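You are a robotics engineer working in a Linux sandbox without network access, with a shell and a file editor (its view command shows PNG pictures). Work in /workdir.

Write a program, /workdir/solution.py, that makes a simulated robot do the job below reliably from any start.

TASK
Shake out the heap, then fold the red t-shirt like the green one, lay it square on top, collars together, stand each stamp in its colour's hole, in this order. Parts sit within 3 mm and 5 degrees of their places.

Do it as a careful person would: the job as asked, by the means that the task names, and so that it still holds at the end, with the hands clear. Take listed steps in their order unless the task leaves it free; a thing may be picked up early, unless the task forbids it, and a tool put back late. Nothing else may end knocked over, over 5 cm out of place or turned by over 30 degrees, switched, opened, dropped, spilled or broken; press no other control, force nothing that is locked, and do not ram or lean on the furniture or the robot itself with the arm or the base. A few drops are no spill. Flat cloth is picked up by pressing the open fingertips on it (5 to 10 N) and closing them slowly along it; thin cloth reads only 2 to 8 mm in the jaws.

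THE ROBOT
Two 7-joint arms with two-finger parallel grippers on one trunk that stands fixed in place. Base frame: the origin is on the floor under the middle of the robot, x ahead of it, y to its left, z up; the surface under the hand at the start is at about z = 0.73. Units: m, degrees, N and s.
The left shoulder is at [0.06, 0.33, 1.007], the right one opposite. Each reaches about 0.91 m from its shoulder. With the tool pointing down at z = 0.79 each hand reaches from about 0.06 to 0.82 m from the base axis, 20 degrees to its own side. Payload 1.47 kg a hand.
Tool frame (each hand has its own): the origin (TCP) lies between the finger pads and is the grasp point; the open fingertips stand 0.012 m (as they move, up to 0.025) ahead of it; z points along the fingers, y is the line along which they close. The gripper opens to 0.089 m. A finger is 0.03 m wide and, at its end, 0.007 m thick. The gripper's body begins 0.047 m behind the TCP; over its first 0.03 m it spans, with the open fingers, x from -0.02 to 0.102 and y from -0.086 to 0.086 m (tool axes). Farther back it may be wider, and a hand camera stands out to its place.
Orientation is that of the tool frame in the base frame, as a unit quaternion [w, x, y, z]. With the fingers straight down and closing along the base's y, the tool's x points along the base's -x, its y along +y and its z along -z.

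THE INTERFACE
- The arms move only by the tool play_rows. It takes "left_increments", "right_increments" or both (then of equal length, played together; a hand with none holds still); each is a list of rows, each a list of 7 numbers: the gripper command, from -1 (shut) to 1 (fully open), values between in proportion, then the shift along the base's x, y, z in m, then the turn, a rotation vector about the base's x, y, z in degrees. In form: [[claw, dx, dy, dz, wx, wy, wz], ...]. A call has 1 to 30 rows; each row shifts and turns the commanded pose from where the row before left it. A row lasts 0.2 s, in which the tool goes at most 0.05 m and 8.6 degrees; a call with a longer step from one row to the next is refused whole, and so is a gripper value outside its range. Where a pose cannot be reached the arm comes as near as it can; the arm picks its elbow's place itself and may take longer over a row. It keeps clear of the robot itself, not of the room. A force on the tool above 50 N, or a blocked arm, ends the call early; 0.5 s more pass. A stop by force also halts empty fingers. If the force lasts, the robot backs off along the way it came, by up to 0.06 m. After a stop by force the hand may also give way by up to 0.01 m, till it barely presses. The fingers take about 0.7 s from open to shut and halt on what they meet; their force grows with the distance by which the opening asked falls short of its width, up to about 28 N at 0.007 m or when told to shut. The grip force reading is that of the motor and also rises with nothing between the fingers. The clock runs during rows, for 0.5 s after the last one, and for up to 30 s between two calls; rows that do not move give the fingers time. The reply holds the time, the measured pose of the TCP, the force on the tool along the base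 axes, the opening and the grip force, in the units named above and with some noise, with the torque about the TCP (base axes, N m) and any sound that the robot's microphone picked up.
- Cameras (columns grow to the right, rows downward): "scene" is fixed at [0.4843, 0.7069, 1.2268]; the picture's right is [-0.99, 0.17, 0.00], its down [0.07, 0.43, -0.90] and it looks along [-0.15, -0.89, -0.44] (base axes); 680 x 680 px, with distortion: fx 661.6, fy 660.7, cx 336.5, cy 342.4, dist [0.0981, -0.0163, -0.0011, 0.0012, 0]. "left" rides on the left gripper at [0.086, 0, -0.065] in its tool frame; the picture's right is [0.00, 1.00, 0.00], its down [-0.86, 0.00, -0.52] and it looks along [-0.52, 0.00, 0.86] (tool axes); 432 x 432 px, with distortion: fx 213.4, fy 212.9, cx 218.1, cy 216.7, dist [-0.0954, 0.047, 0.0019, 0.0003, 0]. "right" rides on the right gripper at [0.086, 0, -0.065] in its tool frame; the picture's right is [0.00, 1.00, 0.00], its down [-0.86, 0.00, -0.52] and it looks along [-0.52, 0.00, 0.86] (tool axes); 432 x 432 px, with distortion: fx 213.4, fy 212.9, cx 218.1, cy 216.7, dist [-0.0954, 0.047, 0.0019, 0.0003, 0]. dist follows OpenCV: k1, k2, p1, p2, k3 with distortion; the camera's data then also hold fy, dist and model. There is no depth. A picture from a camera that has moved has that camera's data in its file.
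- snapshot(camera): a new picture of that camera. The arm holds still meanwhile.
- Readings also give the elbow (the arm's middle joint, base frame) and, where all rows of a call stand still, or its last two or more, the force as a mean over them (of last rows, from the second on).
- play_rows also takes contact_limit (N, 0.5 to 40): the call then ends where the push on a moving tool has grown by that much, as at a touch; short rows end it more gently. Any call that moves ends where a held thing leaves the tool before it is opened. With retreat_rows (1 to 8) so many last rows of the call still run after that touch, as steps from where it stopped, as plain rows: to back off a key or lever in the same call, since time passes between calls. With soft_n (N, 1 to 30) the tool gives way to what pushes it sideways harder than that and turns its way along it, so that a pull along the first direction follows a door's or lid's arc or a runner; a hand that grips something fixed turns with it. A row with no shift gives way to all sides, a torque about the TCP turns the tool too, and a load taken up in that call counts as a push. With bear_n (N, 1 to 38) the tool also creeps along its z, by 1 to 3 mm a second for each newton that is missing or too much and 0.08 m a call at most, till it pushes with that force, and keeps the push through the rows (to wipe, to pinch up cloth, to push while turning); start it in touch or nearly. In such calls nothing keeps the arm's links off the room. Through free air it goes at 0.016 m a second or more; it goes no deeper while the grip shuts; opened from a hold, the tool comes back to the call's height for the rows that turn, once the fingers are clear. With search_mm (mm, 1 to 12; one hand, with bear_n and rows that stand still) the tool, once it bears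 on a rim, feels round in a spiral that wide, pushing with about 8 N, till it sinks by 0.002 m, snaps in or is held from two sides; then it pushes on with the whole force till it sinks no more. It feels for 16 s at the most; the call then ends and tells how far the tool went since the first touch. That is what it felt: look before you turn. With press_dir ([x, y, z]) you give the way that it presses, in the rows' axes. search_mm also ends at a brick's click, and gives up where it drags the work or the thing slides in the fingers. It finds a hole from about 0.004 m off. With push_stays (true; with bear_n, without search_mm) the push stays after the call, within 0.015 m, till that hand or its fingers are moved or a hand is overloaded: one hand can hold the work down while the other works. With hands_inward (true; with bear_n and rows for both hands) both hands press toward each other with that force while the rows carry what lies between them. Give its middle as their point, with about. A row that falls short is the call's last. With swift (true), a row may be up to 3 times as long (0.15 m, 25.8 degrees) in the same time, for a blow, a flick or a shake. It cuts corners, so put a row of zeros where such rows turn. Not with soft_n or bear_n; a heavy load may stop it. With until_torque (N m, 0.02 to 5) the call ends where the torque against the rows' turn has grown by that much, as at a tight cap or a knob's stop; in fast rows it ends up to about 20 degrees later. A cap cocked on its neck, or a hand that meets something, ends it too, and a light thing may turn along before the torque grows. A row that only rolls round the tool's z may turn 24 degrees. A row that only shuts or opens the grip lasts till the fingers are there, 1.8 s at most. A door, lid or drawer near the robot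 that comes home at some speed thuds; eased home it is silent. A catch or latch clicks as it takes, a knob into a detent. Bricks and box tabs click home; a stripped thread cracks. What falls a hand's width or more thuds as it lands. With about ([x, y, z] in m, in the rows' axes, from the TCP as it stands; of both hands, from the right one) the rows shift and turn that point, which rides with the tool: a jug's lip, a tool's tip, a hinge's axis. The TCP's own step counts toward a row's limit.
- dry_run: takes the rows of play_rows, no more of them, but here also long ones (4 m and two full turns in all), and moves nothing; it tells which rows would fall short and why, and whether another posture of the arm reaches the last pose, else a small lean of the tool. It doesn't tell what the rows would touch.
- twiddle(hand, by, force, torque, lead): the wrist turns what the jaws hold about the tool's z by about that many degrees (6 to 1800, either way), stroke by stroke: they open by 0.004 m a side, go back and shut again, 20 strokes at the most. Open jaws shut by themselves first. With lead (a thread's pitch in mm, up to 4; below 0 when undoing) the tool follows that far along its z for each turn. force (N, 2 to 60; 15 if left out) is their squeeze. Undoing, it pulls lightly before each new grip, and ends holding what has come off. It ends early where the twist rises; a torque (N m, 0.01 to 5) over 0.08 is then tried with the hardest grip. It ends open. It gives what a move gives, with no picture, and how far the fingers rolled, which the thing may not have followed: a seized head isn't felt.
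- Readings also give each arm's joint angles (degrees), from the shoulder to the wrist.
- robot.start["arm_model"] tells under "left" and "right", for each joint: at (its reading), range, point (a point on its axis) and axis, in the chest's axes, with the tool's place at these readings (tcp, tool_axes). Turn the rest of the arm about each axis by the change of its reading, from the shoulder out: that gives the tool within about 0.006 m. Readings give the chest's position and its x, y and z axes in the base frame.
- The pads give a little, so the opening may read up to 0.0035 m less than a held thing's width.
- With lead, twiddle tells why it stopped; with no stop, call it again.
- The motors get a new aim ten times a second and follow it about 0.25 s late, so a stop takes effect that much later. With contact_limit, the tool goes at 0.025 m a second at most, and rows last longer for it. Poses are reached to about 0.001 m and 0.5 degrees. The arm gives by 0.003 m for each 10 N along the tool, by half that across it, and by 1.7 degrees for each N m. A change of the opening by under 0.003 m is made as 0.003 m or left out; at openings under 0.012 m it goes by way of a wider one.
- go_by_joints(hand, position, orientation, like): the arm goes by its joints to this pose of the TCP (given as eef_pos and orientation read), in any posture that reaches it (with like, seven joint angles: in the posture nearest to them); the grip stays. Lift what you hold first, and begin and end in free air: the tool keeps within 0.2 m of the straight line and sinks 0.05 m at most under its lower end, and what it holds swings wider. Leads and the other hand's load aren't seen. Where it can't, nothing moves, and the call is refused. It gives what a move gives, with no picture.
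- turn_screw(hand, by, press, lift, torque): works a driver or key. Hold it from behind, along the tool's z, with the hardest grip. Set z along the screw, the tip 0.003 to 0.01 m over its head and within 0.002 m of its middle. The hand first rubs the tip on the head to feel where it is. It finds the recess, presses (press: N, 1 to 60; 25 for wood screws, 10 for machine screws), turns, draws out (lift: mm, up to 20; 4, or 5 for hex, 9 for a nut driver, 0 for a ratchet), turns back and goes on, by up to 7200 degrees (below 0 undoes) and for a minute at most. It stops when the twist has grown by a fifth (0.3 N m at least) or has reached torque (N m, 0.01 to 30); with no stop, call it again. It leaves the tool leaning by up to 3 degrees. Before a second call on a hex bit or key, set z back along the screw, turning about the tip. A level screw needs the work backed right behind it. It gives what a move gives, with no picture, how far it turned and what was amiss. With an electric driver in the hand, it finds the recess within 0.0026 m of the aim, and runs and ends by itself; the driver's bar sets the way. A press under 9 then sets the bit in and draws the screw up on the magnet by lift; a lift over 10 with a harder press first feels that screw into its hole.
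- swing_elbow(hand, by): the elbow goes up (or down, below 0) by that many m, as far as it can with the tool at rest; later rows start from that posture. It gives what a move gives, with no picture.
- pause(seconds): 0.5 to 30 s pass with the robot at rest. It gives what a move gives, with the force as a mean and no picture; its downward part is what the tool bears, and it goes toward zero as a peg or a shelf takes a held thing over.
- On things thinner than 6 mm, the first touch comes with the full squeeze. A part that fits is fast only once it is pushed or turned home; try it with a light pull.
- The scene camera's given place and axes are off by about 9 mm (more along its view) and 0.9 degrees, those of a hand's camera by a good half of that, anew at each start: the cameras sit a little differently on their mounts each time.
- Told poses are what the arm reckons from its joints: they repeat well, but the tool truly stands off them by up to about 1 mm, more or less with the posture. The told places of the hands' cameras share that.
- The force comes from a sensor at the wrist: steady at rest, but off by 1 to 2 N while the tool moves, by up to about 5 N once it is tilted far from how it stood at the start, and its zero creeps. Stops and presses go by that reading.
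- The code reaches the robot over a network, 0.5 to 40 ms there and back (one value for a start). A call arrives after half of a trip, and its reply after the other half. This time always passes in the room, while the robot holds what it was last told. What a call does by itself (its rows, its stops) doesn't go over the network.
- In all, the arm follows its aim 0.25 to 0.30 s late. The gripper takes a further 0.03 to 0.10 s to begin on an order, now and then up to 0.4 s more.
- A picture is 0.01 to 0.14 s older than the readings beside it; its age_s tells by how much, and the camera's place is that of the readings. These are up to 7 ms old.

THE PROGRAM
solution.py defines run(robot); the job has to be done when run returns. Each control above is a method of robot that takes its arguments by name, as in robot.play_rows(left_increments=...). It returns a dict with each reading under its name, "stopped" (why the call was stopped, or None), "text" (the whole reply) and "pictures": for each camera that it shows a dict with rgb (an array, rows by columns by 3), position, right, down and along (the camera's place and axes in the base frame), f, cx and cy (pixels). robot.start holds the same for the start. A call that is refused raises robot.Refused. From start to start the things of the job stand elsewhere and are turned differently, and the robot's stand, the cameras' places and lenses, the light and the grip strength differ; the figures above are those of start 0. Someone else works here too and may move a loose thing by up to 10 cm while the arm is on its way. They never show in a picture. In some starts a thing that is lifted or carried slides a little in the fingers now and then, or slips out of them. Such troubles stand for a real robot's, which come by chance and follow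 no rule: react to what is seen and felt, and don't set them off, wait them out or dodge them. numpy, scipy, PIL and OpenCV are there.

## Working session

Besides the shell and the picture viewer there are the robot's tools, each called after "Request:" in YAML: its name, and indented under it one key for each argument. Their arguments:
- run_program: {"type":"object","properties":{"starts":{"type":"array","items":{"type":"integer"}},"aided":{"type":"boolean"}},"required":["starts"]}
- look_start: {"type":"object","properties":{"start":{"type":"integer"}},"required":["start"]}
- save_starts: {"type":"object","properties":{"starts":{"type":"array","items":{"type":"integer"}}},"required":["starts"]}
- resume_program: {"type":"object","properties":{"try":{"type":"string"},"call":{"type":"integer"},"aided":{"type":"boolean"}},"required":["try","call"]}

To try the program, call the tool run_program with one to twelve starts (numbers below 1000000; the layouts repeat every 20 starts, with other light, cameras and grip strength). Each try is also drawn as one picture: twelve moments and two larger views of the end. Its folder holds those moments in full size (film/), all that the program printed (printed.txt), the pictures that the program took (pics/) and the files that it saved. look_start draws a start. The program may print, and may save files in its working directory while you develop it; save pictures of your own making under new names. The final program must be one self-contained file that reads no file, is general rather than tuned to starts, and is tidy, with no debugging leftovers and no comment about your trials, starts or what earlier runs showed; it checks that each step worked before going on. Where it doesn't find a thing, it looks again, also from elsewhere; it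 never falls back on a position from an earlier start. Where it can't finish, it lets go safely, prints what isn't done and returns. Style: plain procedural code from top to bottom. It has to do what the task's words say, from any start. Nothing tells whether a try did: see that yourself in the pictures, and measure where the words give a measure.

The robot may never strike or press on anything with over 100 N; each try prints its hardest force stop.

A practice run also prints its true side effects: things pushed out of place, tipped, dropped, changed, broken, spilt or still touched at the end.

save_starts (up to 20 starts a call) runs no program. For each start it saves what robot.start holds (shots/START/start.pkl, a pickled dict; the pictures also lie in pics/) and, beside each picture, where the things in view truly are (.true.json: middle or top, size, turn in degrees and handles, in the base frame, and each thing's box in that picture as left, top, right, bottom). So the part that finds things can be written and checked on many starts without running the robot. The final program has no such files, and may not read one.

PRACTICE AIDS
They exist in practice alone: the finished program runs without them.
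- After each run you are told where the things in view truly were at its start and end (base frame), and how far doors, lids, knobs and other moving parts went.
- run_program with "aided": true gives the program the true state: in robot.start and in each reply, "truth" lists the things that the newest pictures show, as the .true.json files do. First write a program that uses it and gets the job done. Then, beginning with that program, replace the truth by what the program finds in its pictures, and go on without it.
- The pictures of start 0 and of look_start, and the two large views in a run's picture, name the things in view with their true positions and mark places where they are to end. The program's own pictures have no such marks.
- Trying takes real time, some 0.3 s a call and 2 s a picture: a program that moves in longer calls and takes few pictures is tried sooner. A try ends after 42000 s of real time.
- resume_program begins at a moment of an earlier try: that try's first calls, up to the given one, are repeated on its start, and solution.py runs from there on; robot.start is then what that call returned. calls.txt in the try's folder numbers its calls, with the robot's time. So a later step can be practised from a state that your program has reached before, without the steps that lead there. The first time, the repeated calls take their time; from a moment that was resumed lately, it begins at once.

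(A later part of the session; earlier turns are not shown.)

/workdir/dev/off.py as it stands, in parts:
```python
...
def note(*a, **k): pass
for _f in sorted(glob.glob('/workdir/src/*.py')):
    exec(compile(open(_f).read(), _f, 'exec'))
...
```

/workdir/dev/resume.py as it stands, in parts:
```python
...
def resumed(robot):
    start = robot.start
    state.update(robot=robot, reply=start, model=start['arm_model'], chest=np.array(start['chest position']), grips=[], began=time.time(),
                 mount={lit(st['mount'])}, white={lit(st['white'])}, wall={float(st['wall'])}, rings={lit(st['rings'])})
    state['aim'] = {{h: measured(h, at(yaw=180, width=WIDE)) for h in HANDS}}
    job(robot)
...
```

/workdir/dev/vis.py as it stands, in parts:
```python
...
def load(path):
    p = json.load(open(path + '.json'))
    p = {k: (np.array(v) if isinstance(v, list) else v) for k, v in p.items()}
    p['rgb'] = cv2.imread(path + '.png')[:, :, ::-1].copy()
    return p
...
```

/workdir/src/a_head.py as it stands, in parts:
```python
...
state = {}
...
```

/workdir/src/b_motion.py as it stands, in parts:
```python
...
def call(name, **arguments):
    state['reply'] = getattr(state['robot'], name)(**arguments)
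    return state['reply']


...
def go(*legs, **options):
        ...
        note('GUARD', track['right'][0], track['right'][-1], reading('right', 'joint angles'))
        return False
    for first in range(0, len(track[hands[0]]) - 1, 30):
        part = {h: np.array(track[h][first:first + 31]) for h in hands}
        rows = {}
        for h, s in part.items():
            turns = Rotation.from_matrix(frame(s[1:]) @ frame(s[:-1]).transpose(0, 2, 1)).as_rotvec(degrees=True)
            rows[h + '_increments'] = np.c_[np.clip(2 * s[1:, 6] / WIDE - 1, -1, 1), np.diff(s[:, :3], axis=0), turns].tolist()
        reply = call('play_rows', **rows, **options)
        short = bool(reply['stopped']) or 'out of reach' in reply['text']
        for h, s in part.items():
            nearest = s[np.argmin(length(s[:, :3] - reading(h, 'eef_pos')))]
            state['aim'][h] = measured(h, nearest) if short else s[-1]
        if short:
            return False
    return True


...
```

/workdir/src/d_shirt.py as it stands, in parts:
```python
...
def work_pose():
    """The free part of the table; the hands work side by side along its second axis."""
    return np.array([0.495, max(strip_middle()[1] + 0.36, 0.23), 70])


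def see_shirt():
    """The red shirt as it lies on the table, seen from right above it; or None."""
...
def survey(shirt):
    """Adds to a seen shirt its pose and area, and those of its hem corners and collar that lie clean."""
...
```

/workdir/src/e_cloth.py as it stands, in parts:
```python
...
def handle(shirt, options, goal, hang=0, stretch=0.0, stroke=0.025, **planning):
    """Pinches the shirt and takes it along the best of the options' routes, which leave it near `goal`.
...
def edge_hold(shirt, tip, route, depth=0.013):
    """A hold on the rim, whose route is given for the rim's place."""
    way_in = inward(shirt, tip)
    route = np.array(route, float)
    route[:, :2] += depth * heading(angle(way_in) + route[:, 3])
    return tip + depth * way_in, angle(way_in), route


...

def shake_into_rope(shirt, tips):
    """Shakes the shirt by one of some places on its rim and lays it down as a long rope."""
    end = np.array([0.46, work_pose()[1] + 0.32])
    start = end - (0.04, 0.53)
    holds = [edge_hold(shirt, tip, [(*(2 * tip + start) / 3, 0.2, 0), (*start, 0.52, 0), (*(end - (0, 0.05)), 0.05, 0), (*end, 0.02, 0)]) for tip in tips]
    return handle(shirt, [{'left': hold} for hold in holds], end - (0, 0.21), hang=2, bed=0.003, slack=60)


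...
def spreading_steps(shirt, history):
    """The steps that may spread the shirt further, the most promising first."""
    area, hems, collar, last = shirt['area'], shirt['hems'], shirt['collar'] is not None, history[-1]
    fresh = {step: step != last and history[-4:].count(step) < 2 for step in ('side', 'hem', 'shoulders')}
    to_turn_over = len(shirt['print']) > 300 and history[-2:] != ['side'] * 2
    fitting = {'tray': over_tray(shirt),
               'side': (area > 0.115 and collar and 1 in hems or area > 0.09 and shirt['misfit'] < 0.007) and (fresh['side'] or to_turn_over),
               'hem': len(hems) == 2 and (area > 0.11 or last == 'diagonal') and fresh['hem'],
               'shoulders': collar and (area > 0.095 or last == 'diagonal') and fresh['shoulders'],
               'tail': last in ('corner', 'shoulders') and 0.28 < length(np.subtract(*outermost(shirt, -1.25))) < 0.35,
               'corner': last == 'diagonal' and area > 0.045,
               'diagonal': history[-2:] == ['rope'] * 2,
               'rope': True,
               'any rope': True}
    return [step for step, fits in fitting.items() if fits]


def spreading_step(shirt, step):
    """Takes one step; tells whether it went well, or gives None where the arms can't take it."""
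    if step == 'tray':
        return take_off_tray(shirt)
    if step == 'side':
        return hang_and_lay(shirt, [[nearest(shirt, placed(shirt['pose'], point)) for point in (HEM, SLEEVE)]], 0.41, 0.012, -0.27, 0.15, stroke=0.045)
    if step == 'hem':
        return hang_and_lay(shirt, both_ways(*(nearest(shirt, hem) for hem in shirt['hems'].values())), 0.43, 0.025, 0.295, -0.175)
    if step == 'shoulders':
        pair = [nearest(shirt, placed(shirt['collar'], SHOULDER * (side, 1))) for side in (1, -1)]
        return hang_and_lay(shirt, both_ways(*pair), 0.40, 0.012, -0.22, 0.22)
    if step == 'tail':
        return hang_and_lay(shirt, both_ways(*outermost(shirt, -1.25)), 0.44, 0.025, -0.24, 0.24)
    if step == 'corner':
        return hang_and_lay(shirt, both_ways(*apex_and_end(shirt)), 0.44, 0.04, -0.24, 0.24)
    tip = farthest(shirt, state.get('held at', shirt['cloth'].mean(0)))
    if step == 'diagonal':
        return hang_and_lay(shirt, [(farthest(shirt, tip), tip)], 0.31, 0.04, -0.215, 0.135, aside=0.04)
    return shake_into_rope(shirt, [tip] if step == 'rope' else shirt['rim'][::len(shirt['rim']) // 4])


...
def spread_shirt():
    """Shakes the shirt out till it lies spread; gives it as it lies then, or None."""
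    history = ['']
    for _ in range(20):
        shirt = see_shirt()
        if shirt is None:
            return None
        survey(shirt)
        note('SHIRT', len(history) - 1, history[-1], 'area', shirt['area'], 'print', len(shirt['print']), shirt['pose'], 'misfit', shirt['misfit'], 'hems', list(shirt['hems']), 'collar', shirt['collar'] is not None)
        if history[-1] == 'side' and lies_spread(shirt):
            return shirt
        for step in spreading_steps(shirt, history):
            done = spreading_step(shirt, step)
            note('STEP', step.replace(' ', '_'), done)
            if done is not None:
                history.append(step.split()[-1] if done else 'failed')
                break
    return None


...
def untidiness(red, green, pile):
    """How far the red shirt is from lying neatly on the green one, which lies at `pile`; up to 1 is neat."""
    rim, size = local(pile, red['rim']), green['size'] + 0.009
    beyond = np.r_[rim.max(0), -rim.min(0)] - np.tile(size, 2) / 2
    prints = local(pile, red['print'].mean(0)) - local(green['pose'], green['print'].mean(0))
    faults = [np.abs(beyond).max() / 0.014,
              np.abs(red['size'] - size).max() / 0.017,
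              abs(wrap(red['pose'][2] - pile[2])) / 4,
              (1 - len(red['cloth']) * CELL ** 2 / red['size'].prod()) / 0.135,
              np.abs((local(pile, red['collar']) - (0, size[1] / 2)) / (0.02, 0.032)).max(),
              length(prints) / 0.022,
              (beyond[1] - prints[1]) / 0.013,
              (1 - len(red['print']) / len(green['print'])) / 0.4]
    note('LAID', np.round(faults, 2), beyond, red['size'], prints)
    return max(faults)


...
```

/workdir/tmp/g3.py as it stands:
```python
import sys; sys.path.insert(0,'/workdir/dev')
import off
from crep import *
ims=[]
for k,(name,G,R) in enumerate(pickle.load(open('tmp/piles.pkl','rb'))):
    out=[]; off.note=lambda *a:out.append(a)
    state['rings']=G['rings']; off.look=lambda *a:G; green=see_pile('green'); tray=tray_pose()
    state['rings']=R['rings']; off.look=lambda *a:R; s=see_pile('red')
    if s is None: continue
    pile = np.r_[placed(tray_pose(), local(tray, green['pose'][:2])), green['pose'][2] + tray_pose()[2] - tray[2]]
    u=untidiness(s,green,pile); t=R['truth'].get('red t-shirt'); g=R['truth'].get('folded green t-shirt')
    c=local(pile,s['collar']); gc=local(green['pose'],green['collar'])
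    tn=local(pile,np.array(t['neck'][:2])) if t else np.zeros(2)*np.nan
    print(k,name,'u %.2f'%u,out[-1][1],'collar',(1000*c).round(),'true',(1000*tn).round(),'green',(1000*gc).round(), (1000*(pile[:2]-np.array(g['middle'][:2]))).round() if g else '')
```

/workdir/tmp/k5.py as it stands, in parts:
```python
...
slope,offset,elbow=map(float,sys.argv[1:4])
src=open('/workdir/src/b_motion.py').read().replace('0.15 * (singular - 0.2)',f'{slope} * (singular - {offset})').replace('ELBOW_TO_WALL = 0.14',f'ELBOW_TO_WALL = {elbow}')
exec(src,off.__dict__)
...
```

```bash
cd /workdir; sed -i "s/g\['middle'\]/g.get('centre', g.get('center', g.get('position')))/" tmp/g3.py; python3 -c "
import pickle
n,G,R=pickle.load(open('tmp/piles.pkl','rb'))[0]; print(R['truth']['red t-shirt']); print(R['truth']['folded green t-shirt'])"; python3 tmp/g3.py
```

```text
{'name': 'red t-shirt', 'centre': [0.359, -0.262, 0.767], 'corners': [[0.256, -0.17, 0.766], [0.261, -0.358, 0.758], [0.467, -0.359, 0.762], [0.451, -0.154, 0.77]], 'top_z': 0.787, 'own_corners': [[0.448, -0.218, 0.764], [0.441, -0.303, 0.76], [0.441, -0.297, 0.777], [0.382, -0.272, 0.767]], 'lies_open': 0.31, 'neck': [0.472, -0.245, 0.758]}
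{'name': 'folded green t-shirt', 'centre': [0.367, -0.268, 0.744], 'size': [0.189, 0.229, 0.021], 'yaw': -91.0, 'tilt': 0, 'foot_top_z': [0.734, 0.755]}
0 014/41 u 1.68 [1.68 1.47 0.75 0.69 0.93 0.12 0.   0.64] collar [-19.  91.] true [-23. 106.] green [ 0. 76.] [-1.  1.]
1 014/41 u 1.46 [1.24 1.46 0.23 0.71 0.78 0.42 0.19 0.64] collar [-14.  89.] true [-15.  95.] green [ 8. 86.] [-0.  1.]
2 014/42 u 2.02 [1.94 1.92 1.16 0.97 1.63 1.34 2.02 0.99] collar [-13.  62.] true [-18.  71.] green [ 10. 108.] [-1. -1.]
3 014/42 u 1.46 [ 0.94  1.46  0.43  0.84  0.55  0.33 -0.36  0.58] collar [-4. 96.] true [ -3. 101.] green [ 6. 88.] [-1. -3.]
4 014/44 u 1.92 [ 1.25  1.92  0.24  0.9   0.84  0.47 -0.04  0.69] collar [ 9. 87.] true [ 5. 94.] green [ 8. 88.] [0. 1.]
5 014/44 u 1.25 [1.25 1.03 0.49 0.75 1.02 0.52 0.4  0.61] collar [ 4. 81.] true [  2. 103.] green [ 10. 108.] [0. 1.]
6 014/51 u 4.52 [2.96 4.52 0.09 1.53 1.86 0.62 0.03 0.63] collar [-37.  95.] true [-41.  97.] green [  6. 108.] [-0.  0.]
7 014/52 u 1.45 [ 0.98  1.45  0.19  0.76  0.48  0.5  -0.35  0.62] collar [ 6. 98.] true [ 1. 88.] green [10. 88.] [-2. -1.]
8 014/54 u 1.67 [ 1.67  1.38  0.59  0.76  0.51  0.39 -0.54  0.65] collar [-10. 105.] true [-15. 101.] green [-16.  94.] [-1.  1.]
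9 014/54 u 1.36 [ 1.23  1.36  0.48  0.67  0.48  0.78 -0.01  0.71] collar [-10. 109.] true [-13. 114.] green [  8. 108.] [-2.  1.]
10 014/55 u 1.60 [ 1.08  1.6   0.35  0.81  0.6   0.63 -0.63  0.54] collar [ 9. 94.] true [ 5. 87.] green [  8. 108.] [-1.  0.]
11 014/56 u 1.55 [1.53 1.55 0.73 0.75 0.89 0.5  0.41 0.6 ] collar [-18.  95.] true [-23. 101.] green [  0. 106.] [-1.  1.]
12 014/59 u 2.15 [ 1.95  1.59  0.5   0.9   2.15  0.81 -0.2   0.71] collar [-43.  87.] true [-45.  86.] green [-18.  86.] [-0.  1.]
13 014/73 u 1.05 [0.81 1.05 0.21 0.88 0.47 0.46 0.16 0.59] collar [ 8. 98.] true [ 6. 96.] green [ 0. 78.] [-3.  0.]
14 014/73 u 1.23 [ 0.95  1.23  0.3   0.87  0.39  0.54 -1.27  0.31] collar [ -8. 105.] true [-7. 97.] green [  0. 114.] [-3. -0.]
15 015/60 u 1.51 [ 0.5   0.49  0.33  1.1   1.51  0.47 -0.69  0.66] collar [-30. 112.] true [nan nan] green [-18.  86.] 
16 015/63 u 1.01 [ 0.15  0.27  0.1   1.01  0.6   0.17 -0.1   0.66] collar [-12. 112.] true [nan nan] green [ 0. 76.] 
17 015/65 u 0.92 [0.73 0.65 0.25 0.79 0.92 0.74 0.41 0.71] collar [-9. 84.] true [nan nan] green [  8. 108.] 
18 015/65 u 3.17 [2.51 3.17 0.78 1.82 1.38 0.25 0.15 0.73] collar [-28.  99.] true [nan nan] green [  8. 108.] 
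19 015/66 u 1.15 [ 0.82  0.31  0.65  1.15  0.14  0.22 -0.22  0.67] collar [ -3. 109.] true [nan nan] green [  8. 106.] 
20 015/66 u 1.08 [0.69 1.08 0.24 0.87 1.05 0.49 0.6  0.6 ] collar [19. 80.] true [nan nan] green [10. 88.] 
21 015/67 u 3.67 [ 2.95  3.67  1.    1.5   1.72  0.42 -0.06  0.74] collar [-34.  81.] true [nan nan] green [-18.  96.] 
22 015/68 u 0.90 [ 0.81  0.65  0.24  0.9   0.76  0.4  -1.12  0.63] collar [-15. 114.] true [nan nan] green [ 10. 106.] 
23 015/69 u 1.12 [ 0.39  0.61  0.06  1.04  1.12  0.46 -0.98  0.62] collar [-22.  98.] true [nan nan] green [  8. 108.] 
24 015/69 u 1.94 [0.68 0.34 0.93 1.05 1.94 0.49 0.06 0.7 ] collar [-39.  94.] true [nan nan] green [-18. 102.] 
25 015/70 u 1.57 [0.82 0.77 0.32 0.74 1.57 0.7  0.36 0.61] collar [-31.  82.] true [nan nan] green [-18. 102.] 
26 015/72 u 0.98 [0.63 0.25 0.66 0.98 0.52 0.43 0.44 0.6 ] collar [ 1. 97.] true [nan nan] green [-16.  94.] 
27 015/72 u 2.09 [1.52 2.09 0.71 1.05 1.69 0.74 0.25 0.69] collar [-34.  77.] true [nan nan] green [-2. 76.] 
28 015/77 u 2.29 [2.25 2.29 0.41 1.36 0.85 0.11 0.56 0.64] collar [-17. 102.] true [nan nan] green [  6. 108.] 
29 015/78 u 2.92 [2.49 2.92 0.73 1.53 1.68 0.62 0.55 0.64] collar [-34.  93.] true [nan nan] green [  8. 114.] 
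```

```bash
cd /workdir; cp -r src tmp/src_026; python3 - <<'EOF'
p='src/e_cloth.py'; s=open(p).read()
def rep(a,b):
    global s
    assert s.count(a)==1, a
    s=s.replace(a,b)
rep('''def shake_into_rope(shirt, tips):
    """Shakes the shirt by one of some places on its rim and lays it down as a long rope."""
    end = np.array([0.46, work_pose()[1] + 0.32])
    start = end - (0.04, 0.53)
    holds = [edge_hold(shirt, tip, [(*(2 * tip + start) / 3, 0.2, 0), (*start, 0.52, 0), (*(end - (0, 0.05)), 0.05, 0), (*end, 0.02, 0)]) for tip in tips]
    return handle(shirt, [{'left': hold} for hold in holds], end - (0, 0.21), hang=2, bed=0.003, slack=60)
''','''def shake_into_rope(shirt, tips, depth, bed):
    """Shakes the shirt by one of some places on its rim and lays it down as a long rope."""
    end = np.array([0.46, work_pose()[1] + 0.32])
    start = end - (0.04, 0.53)
    route = [(*start, 0.52, 0), (*(end - (0, 0.05)), 0.05, 0), (*end, 0.02, 0)]
    holds = [edge_hold(shirt, tip, [(*(2 * tip + start) / 3, 0.2, 0)] + route, depth) for tip in tips]
    return handle(shirt, [{'left': hold} for hold in holds], end - (0, 0.21), hang=2, bed=bed, slack=60)
''')
rep('''               'rope': True,
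               'any rope': True}''','''               'rope': last != 'failed',
               'deep rope': True}''')
rep('''    return shake_into_rope(shirt, [tip] if step == 'rope' else shirt['rim'][::len(shirt['rim']) // 4])
''','''    if step == 'rope':
        return shake_into_rope(shirt, [tip], 0.013, 0.003)
    return shake_into_rope(shirt, shirt['rim'][::len(shirt['rim']) // 4], 0.028, 0.008)
''')
rep("/ (0.02, 0.032))","/ (0.017, 0.032))")
open(p,'w').write(s)
p='src/b_motion.py'; s=open(p).read()
rep('''        reply = call('play_rows', **rows, **options)
''','''        try:
            reply = call('play_rows', **rows, **options)
        except state['robot'].Refused:
            return False
''')
open(p,'w').write(s)
EOF
sed -i 's/grips=\[\], began/grips=[], doubted=[], began/' dev/resume.py
cat > dev/x4.py <<'EOF'
def job(robot):
    state['shirt place'] = np.array([0.476, 0.4785])
    for step in ('deep rope', 'rope', 'diagonal', 'deep rope', 'deep rope'):
        shirt = survey(see_shirt())
        note('SHIRT', shirt['area'])
        note('STEP', step.replace(' ', '_'), spreading_step(shirt, step))
    note('SHIRT', survey(see_shirt())['area'])
EOF
python3 dev/resume.py 026_start158 464 dev/x4.py
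```

```text
(no output)
```

Request:
resume_program:
  try: "026_start158"
  call: 464

```text
start 158: the program ran to its end; ended at 904 s after 113 calls; force stops 0; side effects: none; picture: runs/027_start158/film.png
truly, at the start (base frame, m): red t-shirt middle [0.426, 0.15, 0.758], its own corners (two of the hem, then the upper outer ends) [[0.459, 0.093, 0.732], [0.499, 0.176, 0.732], [0.496, 0.217, 0.731], [0.401, 0.061, 0.731]], the middle of its top edge [0.369, 0.235, 0.732], 20% lying open; red peg stamp middle [0.678, -0.279, 0.758], turned -129.0 degrees; orange peg stamp middle [0.626, -0.157, 0.758], turned -128.0 degrees; yellow peg stamp middle [0.621, -0.348, 0.758], turned -96.0 degrees; green peg stamp middle [0.57, -0.12, 0.758], turned -58.0 degrees; blue peg stamp middle [0.682, -0.19, 0.758], turned -84.0 degrees; purple peg stamp middle [0.635, -0.095, 0.758], turned -75.0 degrees; folded green t-shirt middle [0.367, -0.268, 0.744], turned -91.0 degrees; gift tray middle [0.367, -0.245, 0.742], turned -90.0 degrees
truly, at the end (base frame, m): red t-shirt middle [0.557, 0.256, 0.735], its own corners (two of the hem, then the upper outer ends) [[0.496, 0.301, 0.746], [0.724, 0.469, 0.746], [0.413, 0.442, 0.736], [0.573, -0.023, 0.738]], the middle of its top edge [0.402, 0.178, 0.732], 70% lying open; red peg stamp middle [0.678, -0.279, 0.758], turned -129.0 degrees; orange peg stamp middle [0.626, -0.157, 0.758], turned -128.0 degrees; yellow peg stamp middle [0.621, -0.348, 0.758], turned -96.0 degrees; green peg stamp middle [0.57, -0.12, 0.758], turned -58.0 degrees; blue peg stamp middle [0.682, -0.19, 0.758], turned -84.0 degrees; purple peg stamp middle [0.635, -0.095, 0.758], turned -75.0 degrees; folded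 green t-shirt middle [0.367, -0.268, 0.744], turned -91.0 degrees; gift tray middle [0.367, -0.245, 0.742], turned -90.0 degrees
```

```bash
cd /workdir; grep -A2 "differ" runs/027_start158/log.txt | grep -v SNAP | cut -c1-170; grep "STEP\|SHIRT\|option\|>" runs/027_start158/log.txt | cut -c1-150
```

```text
  * differ left 0.0769
#13 play_rows n=4 t=750.2 dt=1.4 real=7 | l [0.395  0.214  0.7647] w=0.0369 F=[0.3, -0.2, 5.9] J=[19, 4, 0, 153, 0, 23, 47]
#14 play_rows n=5 t=752.3 dt=2.1 real=19 | l [0.3941 0.2145 0.774 ] w=0.0021 F=[0.6, 0.1, 0.2] J=[19, 2, 0, 153, 0, 25, 47]
--
  * differ left 0.0592
#32 play_rows n=4 t=778.5 dt=1.5 real=4 | l [0.4064 0.1895 0.7574] w=0.0356 F=[0.4, -0.3, 1.0] J=[22, 8, 0, 149, 0, 23, -8]
#33 play_rows n=1 t=779.2 dt=0.7 real=4 | l [0.4066 0.1894 0.7569] w=0.0359 F=[-0.3, -0.1, 4.3] J=[22, 8, 0, 149, 0, 23, -8]
--
  * differ left 0.1538
  * differ right 0.0473
#54 play_rows n=4 t=811.5 dt=1.6 real=5 | l [0.4618 0.5707 0.7578] w=0.0359 F=[0.2, -0.7, 2.9] J=[-29, 21, -2, 129, 1, 30, 127] | r [0.4879 0.0897 0.7567] w=0.0359 F=[0.0
#55 play_rows n=1 t=812.3 dt=0.8 real=5 | r [0.4881 0.0898 0.7564] w=0.0359 F=[-0.9, -0.5, 3.7] J=[83, 54, -49, 93, 48, 56, -14]
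--
  * differ left 0.0059
#80 play_rows n=4 t=856.2 dt=1.7 real=3 | l [0.4017 0.2334 0.7623] w=0.0359 F=[0.8, 0.0, 0.0] J=[13, 4, 2, 153, -1, 23, 122]
#81 play_rows n=1 t=857.0 dt=0.8 real=4 | l [0.4015 0.2335 0.7609] w=0.0359 F=[0.7, -0.3, 0.0] J=[14, 5, 2, 153, -1, 22, 122]
--
  * differ left 0.0059
#99 play_rows n=4 t=886.1 dt=1.6 real=2 | l [0.4015 0.2331 0.7618] w=0.0359 F=[0.4, -0.3, -0.1] J=[13, 5, 2, 153, -1, 23, 119]
#100 play_rows n=1 t=886.8 dt=0.7 real=2 | l [0.402  0.2327 0.7606] w=0.0359 F=[0.6, -0.2, 0.2] J=[13, 5, 2, 153, -1, 23, 120]
  * SHIRT 0.0264
  * option 0.0374 0.0864 {'left': (array([  0.3501,   0.1104,   0.762 , -75.7784,   0.    ,  -0.    ,   0.036 ]), array([ -8., -19.,  45., 145.,  17.,
  * option 0.037 0.0861 {'left': (array([  0.4392,   0.0639,   0.762 , 209.4651,  -0.    ,  -0.    ,   0.036 ]), array([ 35.,   5.,  -0., 126.,   0., 
  * option 0.0375 0.0863 {'left': (array([  0.461 ,   0.1598,   0.762 , -86.6019,   0.    ,  -0.    ,   0.036 ]), array([ 23.,  -0.,  -0., 132.,   0.,
  * option 0.0403 0.0875 {'left': (array([   0.3942,    0.2148,    0.762 , -151.8691,   -0.    ,   -0.    ,    0.036 ]), array([ 19., -16.,  -0., 148.
  * STEP deep_rope True
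  * SHIRT 0.0544
  * option 0.0357 0.0845 {'left': (array([  0.4065,   0.1897,   0.757 , 149.8502,  -0.    ,   0.    ,   0.036 ]), array([ 22., -12.,  -0., 144.,   0.,
  * STEP rope True
  * SHIRT 0.064
  * option 0.0369 0.1219 {'left': (array([  0.4613,   0.5703,   0.756 , -21.1279,   0.    ,  -0.    ,   0.036 ]), array([-31.,   6.,  -0., 125.,   0.,
   > stopped in row 8 (left hand): the force on the tool changed by as much as was asked; the commanded pose now lies on the row's line, as far along 
  * STEP diagonal True
  * SHIRT 0.1038
  * option 0.0375 0.0868 {'left': (array([  0.4021,   0.2337,   0.762 , -75.0872,   0.    ,  -0.    ,   0.036 ]), array([ 16., -15.,  -0., 147.,   0.,
  * option 0.0369 0.0861 {'left': (array([  0.5809,   0.0347,   0.762 , 248.6294,  -0.    ,  -0.    ,   0.036 ]), array([30., 29., -0., 91.,  0., 60.,
  * option 0.0369 0.086 {'left': (array([  0.6726,   0.3719,   0.762 , 250.3377,  -0.    ,  -0.    ,   0.036 ]), array([-22.,  34.,  24.,  86., -15., 
  * option 0.0355 0.0819 {'left': (array([   0.4967,    0.3872,    0.762 , -226.5101,   -0.    ,    0.    ,    0.036 ]), array([ -7.,   1.,  -0., 131.
  * option 0.0371 0.0863 {'left': (array([  0.4023,   0.2348,   0.762 , -76.9866,   0.    ,  -0.    ,   0.036 ]), array([ 16., -15.,  -0., 147.,   0.,
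  * STEP deep_rope False
  * SHIRT 0.1039
  * option 0.0371 0.0863 {'left': (array([  0.4023,   0.2328,   0.762 , -76.8864,   0.    ,  -0.    ,   0.036 ]), array([ 16., -15.,  -0., 147.,   0.,
  * option 0.0369 0.086 {'left': (array([  0.5789,   0.0326,   0.762 , 248.7004,  -0.    ,  -0.    ,   0.036 ]), array([30., 29., -0., 92.,  0., 59., 
  * option 0.0369 0.0859 {'left': (array([  0.6726,   0.3718,   0.762 , 250.4926,  -0.    ,  -0.    ,   0.036 ]), array([-22.,  34.,  24.,  86., -15.,
  * option 0.0358 0.0822 {'left': (array([   0.4944,    0.3816,    0.762 , -227.5125,   -0.    ,    0.    ,    0.036 ]), array([ -7.,   0.,  -0., 131.
  * option 0.0365 0.0857 {'left': (array([  0.4045,   0.2356,   0.762 , -79.5371,   0.    ,  -0.    ,   0.036 ]), array([ 15., -15.,  -0., 147.,   0.,
  * STEP deep_rope False
  * SHIRT 0.1038
```

```bash
cd /workdir; grep -E "^#(8[0-7]|10[0-6]) " runs/027_start158/log.txt | cut -c1-120; python3 - <<'EOF'
p='src/e_cloth.py'; s=open(p).read()
def rep(a,b):
    global s
    assert s.count(a)==1, a
    s=s.replace(a,b)
rep("'rope': last != 'failed',","'rope': last != 'failed rope',")
rep("history.append(step.split()[-1] if done else 'failed')","history.append(step.split()[-1] if done else 'failed ' + step)")
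open(p,'w').write(s)
EOF
cat > dev/final.py <<'EOF'
"""Builds the final solution.py from src/, without the notes."""
import glob, re, ast
text = ''.join(open(f).read() for f in sorted(glob.glob('/workdir/src/*.py')))
text = ''.join(line for line in text.splitlines(True) if not line.lstrip().startswith('note('))
text = re.sub(r'\n{4,}', '\n\n\n', text).rstrip('\n') + '\n'
tree = ast.parse(text)
for f in ast.walk(tree):
    if isinstance(f, ast.FunctionDef):
        stored = {n.id for n in ast.walk(f) if isinstance(n, ast.Name) and isinstance(n.ctx, ast.Store)} | {a.arg for a in f.args.args}
        loaded = {n.id for n in ast.walk(f) if isinstance(n, ast.Name) and isinstance(n.ctx, ast.Load)}
        if stored - loaded - {'_'}: print('unused in', f.name, stored - loaded - {'_'})
loaded = {n.id for n in ast.walk(tree) if isinstance(n, ast.Name) and isinstance(n.ctx, ast.Load)}
top = {f.name for f in tree.body if isinstance(f, ast.FunctionDef)} | {n.id for s in tree.body if isinstance(s, ast.Assign) for t in s.targets for n in ast.walk(t) if isinstance(n, ast.Name)}
top |= {(a.asname or a.name) for s in tree.body if isinstance(s, (ast.Import, ast.ImportFrom)) for a in s.names}
print('unused at top', top - loaded - {'run'}, 'note' in loaded, 'lines', text.count('\n'), 'longest', max(map(len, text.splitlines())))
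open('/workdir/solution.py', 'w').write(text)
EOF
python3 dev/final.py; awk 'length>140' solution.py | wc -l; awk 'length>130' solution.py | wc -l; grep -n "open(\|pickle\|truth\|peek" solution.py
```

```text
#80 play_rows n=4 t=856.2 dt=1.7 real=3 | l [0.4017 0.2334 0.7623] w=0.0359 F=[0.8, 0.0, 0.0] J=[13, 4, 2, 153, -1, 23, 
#81 play_rows n=1 t=857.0 dt=0.8 real=4 | l [0.4015 0.2335 0.7609] w=0.0359 F=[0.7, -0.3, 0.0] J=[14, 5, 2, 153, -1, 22,
#82 play_rows n=1 t=857.8 dt=0.8 real=4 | l [0.4018 0.233  0.7587] w=0.0359 F=[0.7, -0.4, 0.1] J=[14, 5, 2, 153, -1, 22,
#83 play_rows n=1 t=858.5 dt=0.7 real=5 | l [0.4018 0.2334 0.7578] w=0.0359 F=[0.8, -0.3, 0.5] J=[14, 5, 2, 153, -1, 22,
#84 play_rows n=1 t=859.2 dt=0.7 real=5 | l [0.4021 0.2333 0.7571] w=0.0359 F=[0.0, -0.1, 3.2] J=[14, 6, 2, 153, -1, 22,
#85 play_rows n=5 t=860.8 dt=1.6 real=11 | l [0.4018 0.2337 0.7738] w=0.0 F=[0.9, -0.2, 0.1] J=[13, 2, 2, 153, 0, 25, 12
#86 play_rows n=3 t=862.4 dt=1.6 real=1 | l [0.4018 0.2336 0.7738] w=0.04 F=[0.6, -0.4, 0.0] J=[13, 2, 2, 153, 0, 25, 12
#87 play_rows n=3 t=863.5 dt=1.1 real=1 | l [0.4016 0.2335 0.8701] w=0.04 F=[0.6, -0.1, 0.1] J=[13, -14, 3, 149, 1, 45, 
#100 play_rows n=1 t=886.8 dt=0.7 real=2 | l [0.402  0.2327 0.7606] w=0.0359 F=[0.6, -0.2, 0.2] J=[13, 5, 2, 153, -1, 23
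#101 play_rows n=1 t=887.6 dt=0.8 real=3 | l [0.4021 0.233  0.7586] w=0.0359 F=[0.7, -0.3, 0.2] J=[13, 5, 2, 153, -1, 22
#102 play_rows n=1 t=888.3 dt=0.7 real=5 | l [0.4022 0.2328 0.7578] w=0.0359 F=[0.5, -0.2, 0.6] J=[13, 6, 2, 153, -1, 22
#103 play_rows n=1 t=889.1 dt=0.8 real=5 | l [0.4024 0.2327 0.757 ] w=0.0359 F=[-0.3, -0.2, 3.4] J=[14, 6, 2, 153, -1, 2
#104 play_rows n=5 t=890.6 dt=1.5 real=10 | l [0.402  0.2331 0.7742] w=0.0 F=[0.7, -0.4, 0.3] J=[14, 2, 2, 153, -1, 25, 
#105 play_rows n=3 t=892.2 dt=1.6 real=1 | l [0.4021 0.233  0.7742] w=0.04 F=[0.7, -0.5, 0.2] J=[14, 2, 2, 153, -1, 25, 
#106 play_rows n=3 t=893.4 dt=1.2 real=1 | l [0.4024 0.2331 0.8705] w=0.04 F=[0.6, -0.1, 0.0] J=[13, -14, 2, 148, 1, 45,
unused in patches {'count'}
unused at top {'unproject'} False lines 1429 longest 160
16
27
```

```bash
cd /workdir; for f in src/*.py; do awk -v f=$(basename $f) 'length>120 && $0 !~ /^ *note\(/ {print f":"NR": "$0}' $f; done
```

```text
b_motion.py:65:         need = max(max(length((b - a)[:3]) / step, length((b - a)[3:6]) / (160 * max(step, 0.048))) for a, b in ends.values())
b_motion.py:77:             rows[h + '_increments'] = np.c_[np.clip(2 * s[1:, 6] / WIDE - 1, -1, 1), np.diff(s[:, :3], axis=0), turns].tolist()
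b_motion.py:107: TOOL_BALLS = np.array([[0, 0, -0.25], [0, 0, -0.17], [0, 0, -0.10], [0, 0.045, -0.06], [0, -0.045, -0.06], [0.088, 0, -0.078],
b_motion.py:127:     return axes @ model['tcp'] + origin, axes @ np.array(model['tool_axes']).T, np.stack(points, 1), np.stack(directions, 1)
b_motion.py:150:     upper = signs * wrap(np.where(np.abs(wrap(upper[:, :1] - bearings[:, None])) > 90, upper * (1, -1, 1) + (180, 0, 180), upper))
b_motion.py:157:     """Balls that cover the arm, and the room (m) left to the wall, the table, the robot's own parts and the arm's limits."""
b_motion.py:160:     links = np.stack([(top + elbow) / 2, elbow, elbow - 0.06 * directions[:, 3], (2 * elbow + wrist) / 3, (elbow + 2 * wrist) / 3,
b_motion.py:234:             worth = np.minimum(room, 0.04) + 0.05 * room - 2e-5 * np.abs(first - reading(h, 'joint angles'))[:, :3].max(1)
b_motion.py:243:     for a, b in zip_longest(left[2].swapaxes(0, 1), right[2].swapaxes(0, 1), fillvalue=min(left[2], right[2], key=np.size)[:, 0]):
c_see.py:19:     seen = (np.concatenate([xy, np.broadcast_to(z, xy.shape[:-1])[..., None]], -1) - picture['place']) @ picture['axes'].T
c_see.py:33:     flat = cv2.undistortPoints(np.asarray(pixels, float).reshape(-1, 1, 2), lens, np.array(picture['dist'], float))[:, 0]
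c_see.py:184:     for aside, distance, turn in ((0.02, 0.52, 0), (0, 0.25, -90), (0, 0.25, 90), (0.16, 0.36, -30), (-0.14, 0.36, -30)):
c_see.py:190:             sightings += [(picture, k, project(picture, middle, STRIP_Z)) for k, middle in enumerate(middles) if middle is not None]
c_see.py:195:         off = [project(corrected(picture, guess[:6]), guess[6 + 2 * k:8 + 2 * k], STRIP_Z) - pixel for picture, k, pixel in sightings]
d_shirt.py:6: HEM, ARMPIT, CUFF_LOW, CUFF, SHOULDER, NECK = np.array([(0.16, 0), (0.158, 0.25), (0.189, 0.241), (0.243, 0.327), (0.135, 0.396), (0.052, 0.438)])
d_shirt.py:95:     scores = [sum(weight * map_coordinates(relief, (middles + arc * np.add((half, depth), out) - low).T / step, order=1).mean(0)
d_shirt.py:117:     return np.array([[(side * rim[np.abs(rim[:, 1] - up) < 0.004, 0]).max(initial=0) for up in ups] for side in (1, -1)])
d_shirt.py:132:     off = CELL * (cv2.distanceTransform(1 - inside, cv2.DIST_L2, 5) - cv2.distanceTransform(inside, cv2.DIST_L2, 5) + inside)
d_shirt.py:145:     poses = np.concatenate([nudged(pose, CHEST, 0.008, 0.002, range(-3, 4)) for pose in poses[np.argsort(-scores(poses, 0.012))[:12]]])
d_shirt.py:161:     corner, throat = placed(fit_part(shirt, pose, CORNER)[0], HEM), placed(fit_part(shirt, pose, COLLAR[:-1])[0], THROAT)
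d_shirt.py:164:     return pose, np.sqrt(np.mean(distance_to(shirt['rim'])(placed(pose, np.r_[along(CORNER), along(COLLAR[:-1])])) ** 2))
d_shirt.py:172:     hems = {side: placed(fit, HEM * (side, 1)) for side, (fit, misfit) in fits.items() if misfit < (0.007 if area > 0.11 else 0.0045) and area > 0.07}
e_cloth.py:29:         states.append(fingertips_at(xy + corner * ahead, height, yaw + turn, reach_lean(hand, xy, TABLE + height + 0.024) - tilt * ahead, 0))
e_cloth.py:72:         to_cloth, to_print = (length(places[..., None, :] - shirt[part]).min(-1, initial=1) for part in ('cloth', 'print'))
e_cloth.py:73:         differ = np.mean((shows(snapshot(hand), places, TABLE + 0.004, 'red') != (to_cloth < CELL)) & (to_print > 0.015))
e_cloth.py:95:     go({h: at(width=0.028) for h in strokes}, {'rows': 2}, {h: at(state['aim'][h][:2] + shift) for h, shift in strokes.items()})
e_cloth.py:120:     strokes = [dict({h: at(state['aim'][h][:2] + side * direction) for h in hands}, step=0.14) for side in (0.05, -0.05, 0.05, -0.05, 0)]
e_cloth.py:138:         go(dict({h: at(state['aim'][h][:2] + side * stretch * heading(across_hands())) for h, side in zip(HANDS, (1, -1))}, step=0.005), contact_limit=2.5)
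e_cloth.py:192:         stations = [(middle + (high - middle) * share, 0.06 + (drop - 0.06) * share, turn * share) for share in np.linspace(0, 1, 5)]
e_cloth.py:194:         routes = [[(*(centre + side * half * heading(line + by)), height, by) for centre, height, by in stations] for side in (1, -1)]
e_cloth.py:206:     place, free = shirt['cloth'][np.argmin(length(shirt['cloth'] - shirt['cloth'].mean(0)))], work_pose()[:2] - (0.06, 0.08)
e_cloth.py:233:                'side': (area > 0.115 and collar and 1 in hems or area > 0.09 and shirt['misfit'] < 0.007) and (fresh['side'] or to_turn_over),
e_cloth.py:249:         return hang_and_lay(shirt, [[nearest(shirt, placed(shirt['pose'], point)) for point in (HEM, SLEEVE)]], 0.41, 0.012, -0.27, 0.15, stroke=0.045)
e_cloth.py:251:         return hang_and_lay(shirt, both_ways(*(nearest(shirt, hem) for hem in shirt['hems'].values())), 0.43, 0.025, 0.295, -0.175)
e_cloth.py:276:     flat = shirt['misfit'] < 0.007 and across.max() > 0.225 and across.min() < -0.15 and np.abs(far - 0.143).max() < 0.03
e_cloth.py:310:         route = [(*placed(pose, (side * (across - radius + (radius - 0.012) * cos), up)), 0.016 + 0.8 * (radius - 0.02) * sin, 0)
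e_cloth.py:317:     """The pose of the middle of one end of the narrow shirt, two places to hold as seen from there, and the shirt's length."""
e_cloth.py:331:     return {hand: (placed(end, place), end[2], np.array([(*placed((x, y, end[2] + turn), place), height, turn) for x, y, height, turn in stations]))
e_cloth.py:343:     return handle(shirt, [end_holds(end, pair, stations) for pair in both_ways(*places)], placed(end, (0, draw - 0.29)), slack=16, tilts=PILE_TILTS)
e_cloth.py:355:                  ((-0.035, 0.011, 0.30), (-0.006, 0.011, 0.295), (0.006, 0.011, 0.285), (0.006, 0.011, 0.265), (0.006, 0.011, 0.24),
e_cloth.py:356:                   (0.006, 0.011, 0.24), (0.005, -0.048, 0.195), (0.003, -0.155, 0.10), (0.002, 0.007 - 2 * half, 0.045))]
e_cloth.py:373:     """Folds the far side and then the near one onto the back; gives the narrow shirt if it came out straight and so wide, or None."""
e_cloth.py:396:     return np.abs(size - green['size']).max() < 0.03 and len(shirt['print']) > 0.45 * len(green['print']) and not over_tray(shirt)
e_cloth.py:430:             pile = np.r_[placed(tray_pose(), local(tray, green['pose'][:2])), green['pose'][2] + tray_pose()[2] - tray[2]]
f_stamps.py:24:         for part in np.round(8 * (np.concatenate([shadow[:-1], shadow[1:]], 1) - low)[..., ::-1] / step).astype(np.int32):
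f_stamps.py:28:         scores = cv2.matchTemplate(np.float32(view), np.float32(inside / inside.sum() - outside / outside.sum()), cv2.TM_CCORR)
f_stamps.py:78:     ways = [filled(at(hole, CLEAR_Z, yaw, (0, 0), WIDE), at(z=CARRY_Z - 0.02), at(yaw=yaw + turn)) for yaw in (row, row + 180) for turn in (-180, 180)]
f_stamps.py:103:     """High up, in sight of the stamp, over it, at it, up again, round the tray's corner, over the goal and at the goal."""
f_stamps.py:108:     return filled(high, at(z=STANDING_Z + 0.055), at(place, lean=tilt * heading(yaw)), at(z=low), at(z=CARRY_Z), at(corner),
f_stamps.py:115:     costs = [cost + 2e-5 * abs(way[-1, 3] - way[0, 3]) + 0.01 * np.sum(np.abs(wrap(way[0, 3] - tried)) < 25) for way, cost in zip(ways, costs)]
f_stamps.py:136:     if go({'right': at(width=0)}) and np.abs(reading('right', 'width') - (2 * STAMP_RADIUS, STAMP_HEIGHT)).min() < 0.006:
f_stamps.py:152:     go({'right': at(width=reading('right', 'width') + 0.016), 'rows': 3}, {'rows': 2}, {'right': at(z=CARRY_Z), 'step': 0.03})
f_stamps.py:173:         goals = [(placed(tray_pose(), spot), line + turn) for spot in ((-0.27, 0.06), (-0.35, 0.07), (-0.23, -0.02)) for turn in range(-150, 180, 30)]
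f_stamps.py:174:         ways = [stamp_way(place + 0.011 * heading(line), LYING_Z, line, -60, 0.04, goal, TABLE + 0.039, yaw, 30) for goal, yaw in goals]
f_stamps.py:177:         obstacles = np.r_[obstacles, placed(tray_pose(), along(0.145 * np.array([(1, 1), (1, -1), (-1, -1), (-1, 1), (1, 1)])))]
f_stamps.py:178:         grips = [(place + shift * heading(line + turn), line + turn, width, tilt) for turn, width in ((0, 0.036), (180, 0.036), (90, 0.072), (-90, 0.072))
f_stamps.py:180:         ways = [stamp_way(spot, LYING_Z + 2e-4 * abs(tilt), yaw, tilt, width, free, LYING_Z, yaw - line + inward_yaw, tilt) for spot, yaw, width, tilt in grips]
f_stamps.py:181:         costs = [crowding(spot, yaw, width / 2 + 0.015, obstacles) * (width / 0.036) ** 2 + 0.2 * width + 0.3 * length(spot - place) + 2e-4 * abs(tilt)
f_stamps.py:193:     grips = [(yaw, tilt, end) for yaw in range(0, 360, 15) for tilt in (0, -12, 12, -24, 24) for end in (row, row + 180)]
f_stamps.py:194:     ways = [stamp_way(stamp[0], STANDING_Z, yaw, tilt, 0.044, hole, STANDING_Z + 0.004, end, tilt) for yaw, tilt, end in grips]
f_stamps.py:195:     costs = [crowding(stamp[0], yaw, 0.036, obstacles) + hiding(stamp[0], yaw, obstacles) + 3e-5 * tilt ** 2 for yaw, tilt, _ in grips]
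f_stamps.py:202:     if seen is None or shows(picture, seen + 0.016 * heading(np.arange(0, 360, 20))[None], STRIP_Z, colour).mean() < 0.5:
f_stamps.py:239:         rank = {colour: failures.count(colour) // 2 + (0 if axis[2] else 0.1 + length(place - free_place())) for colour, (place, axis) in stamps.items()}
f_stamps.py:243:             obstacles = np.reshape([place + shift * axis[:2] + circle for place, axis in stamps.values() for shift in (-0.017, 0.017)], (-1, 2))
```

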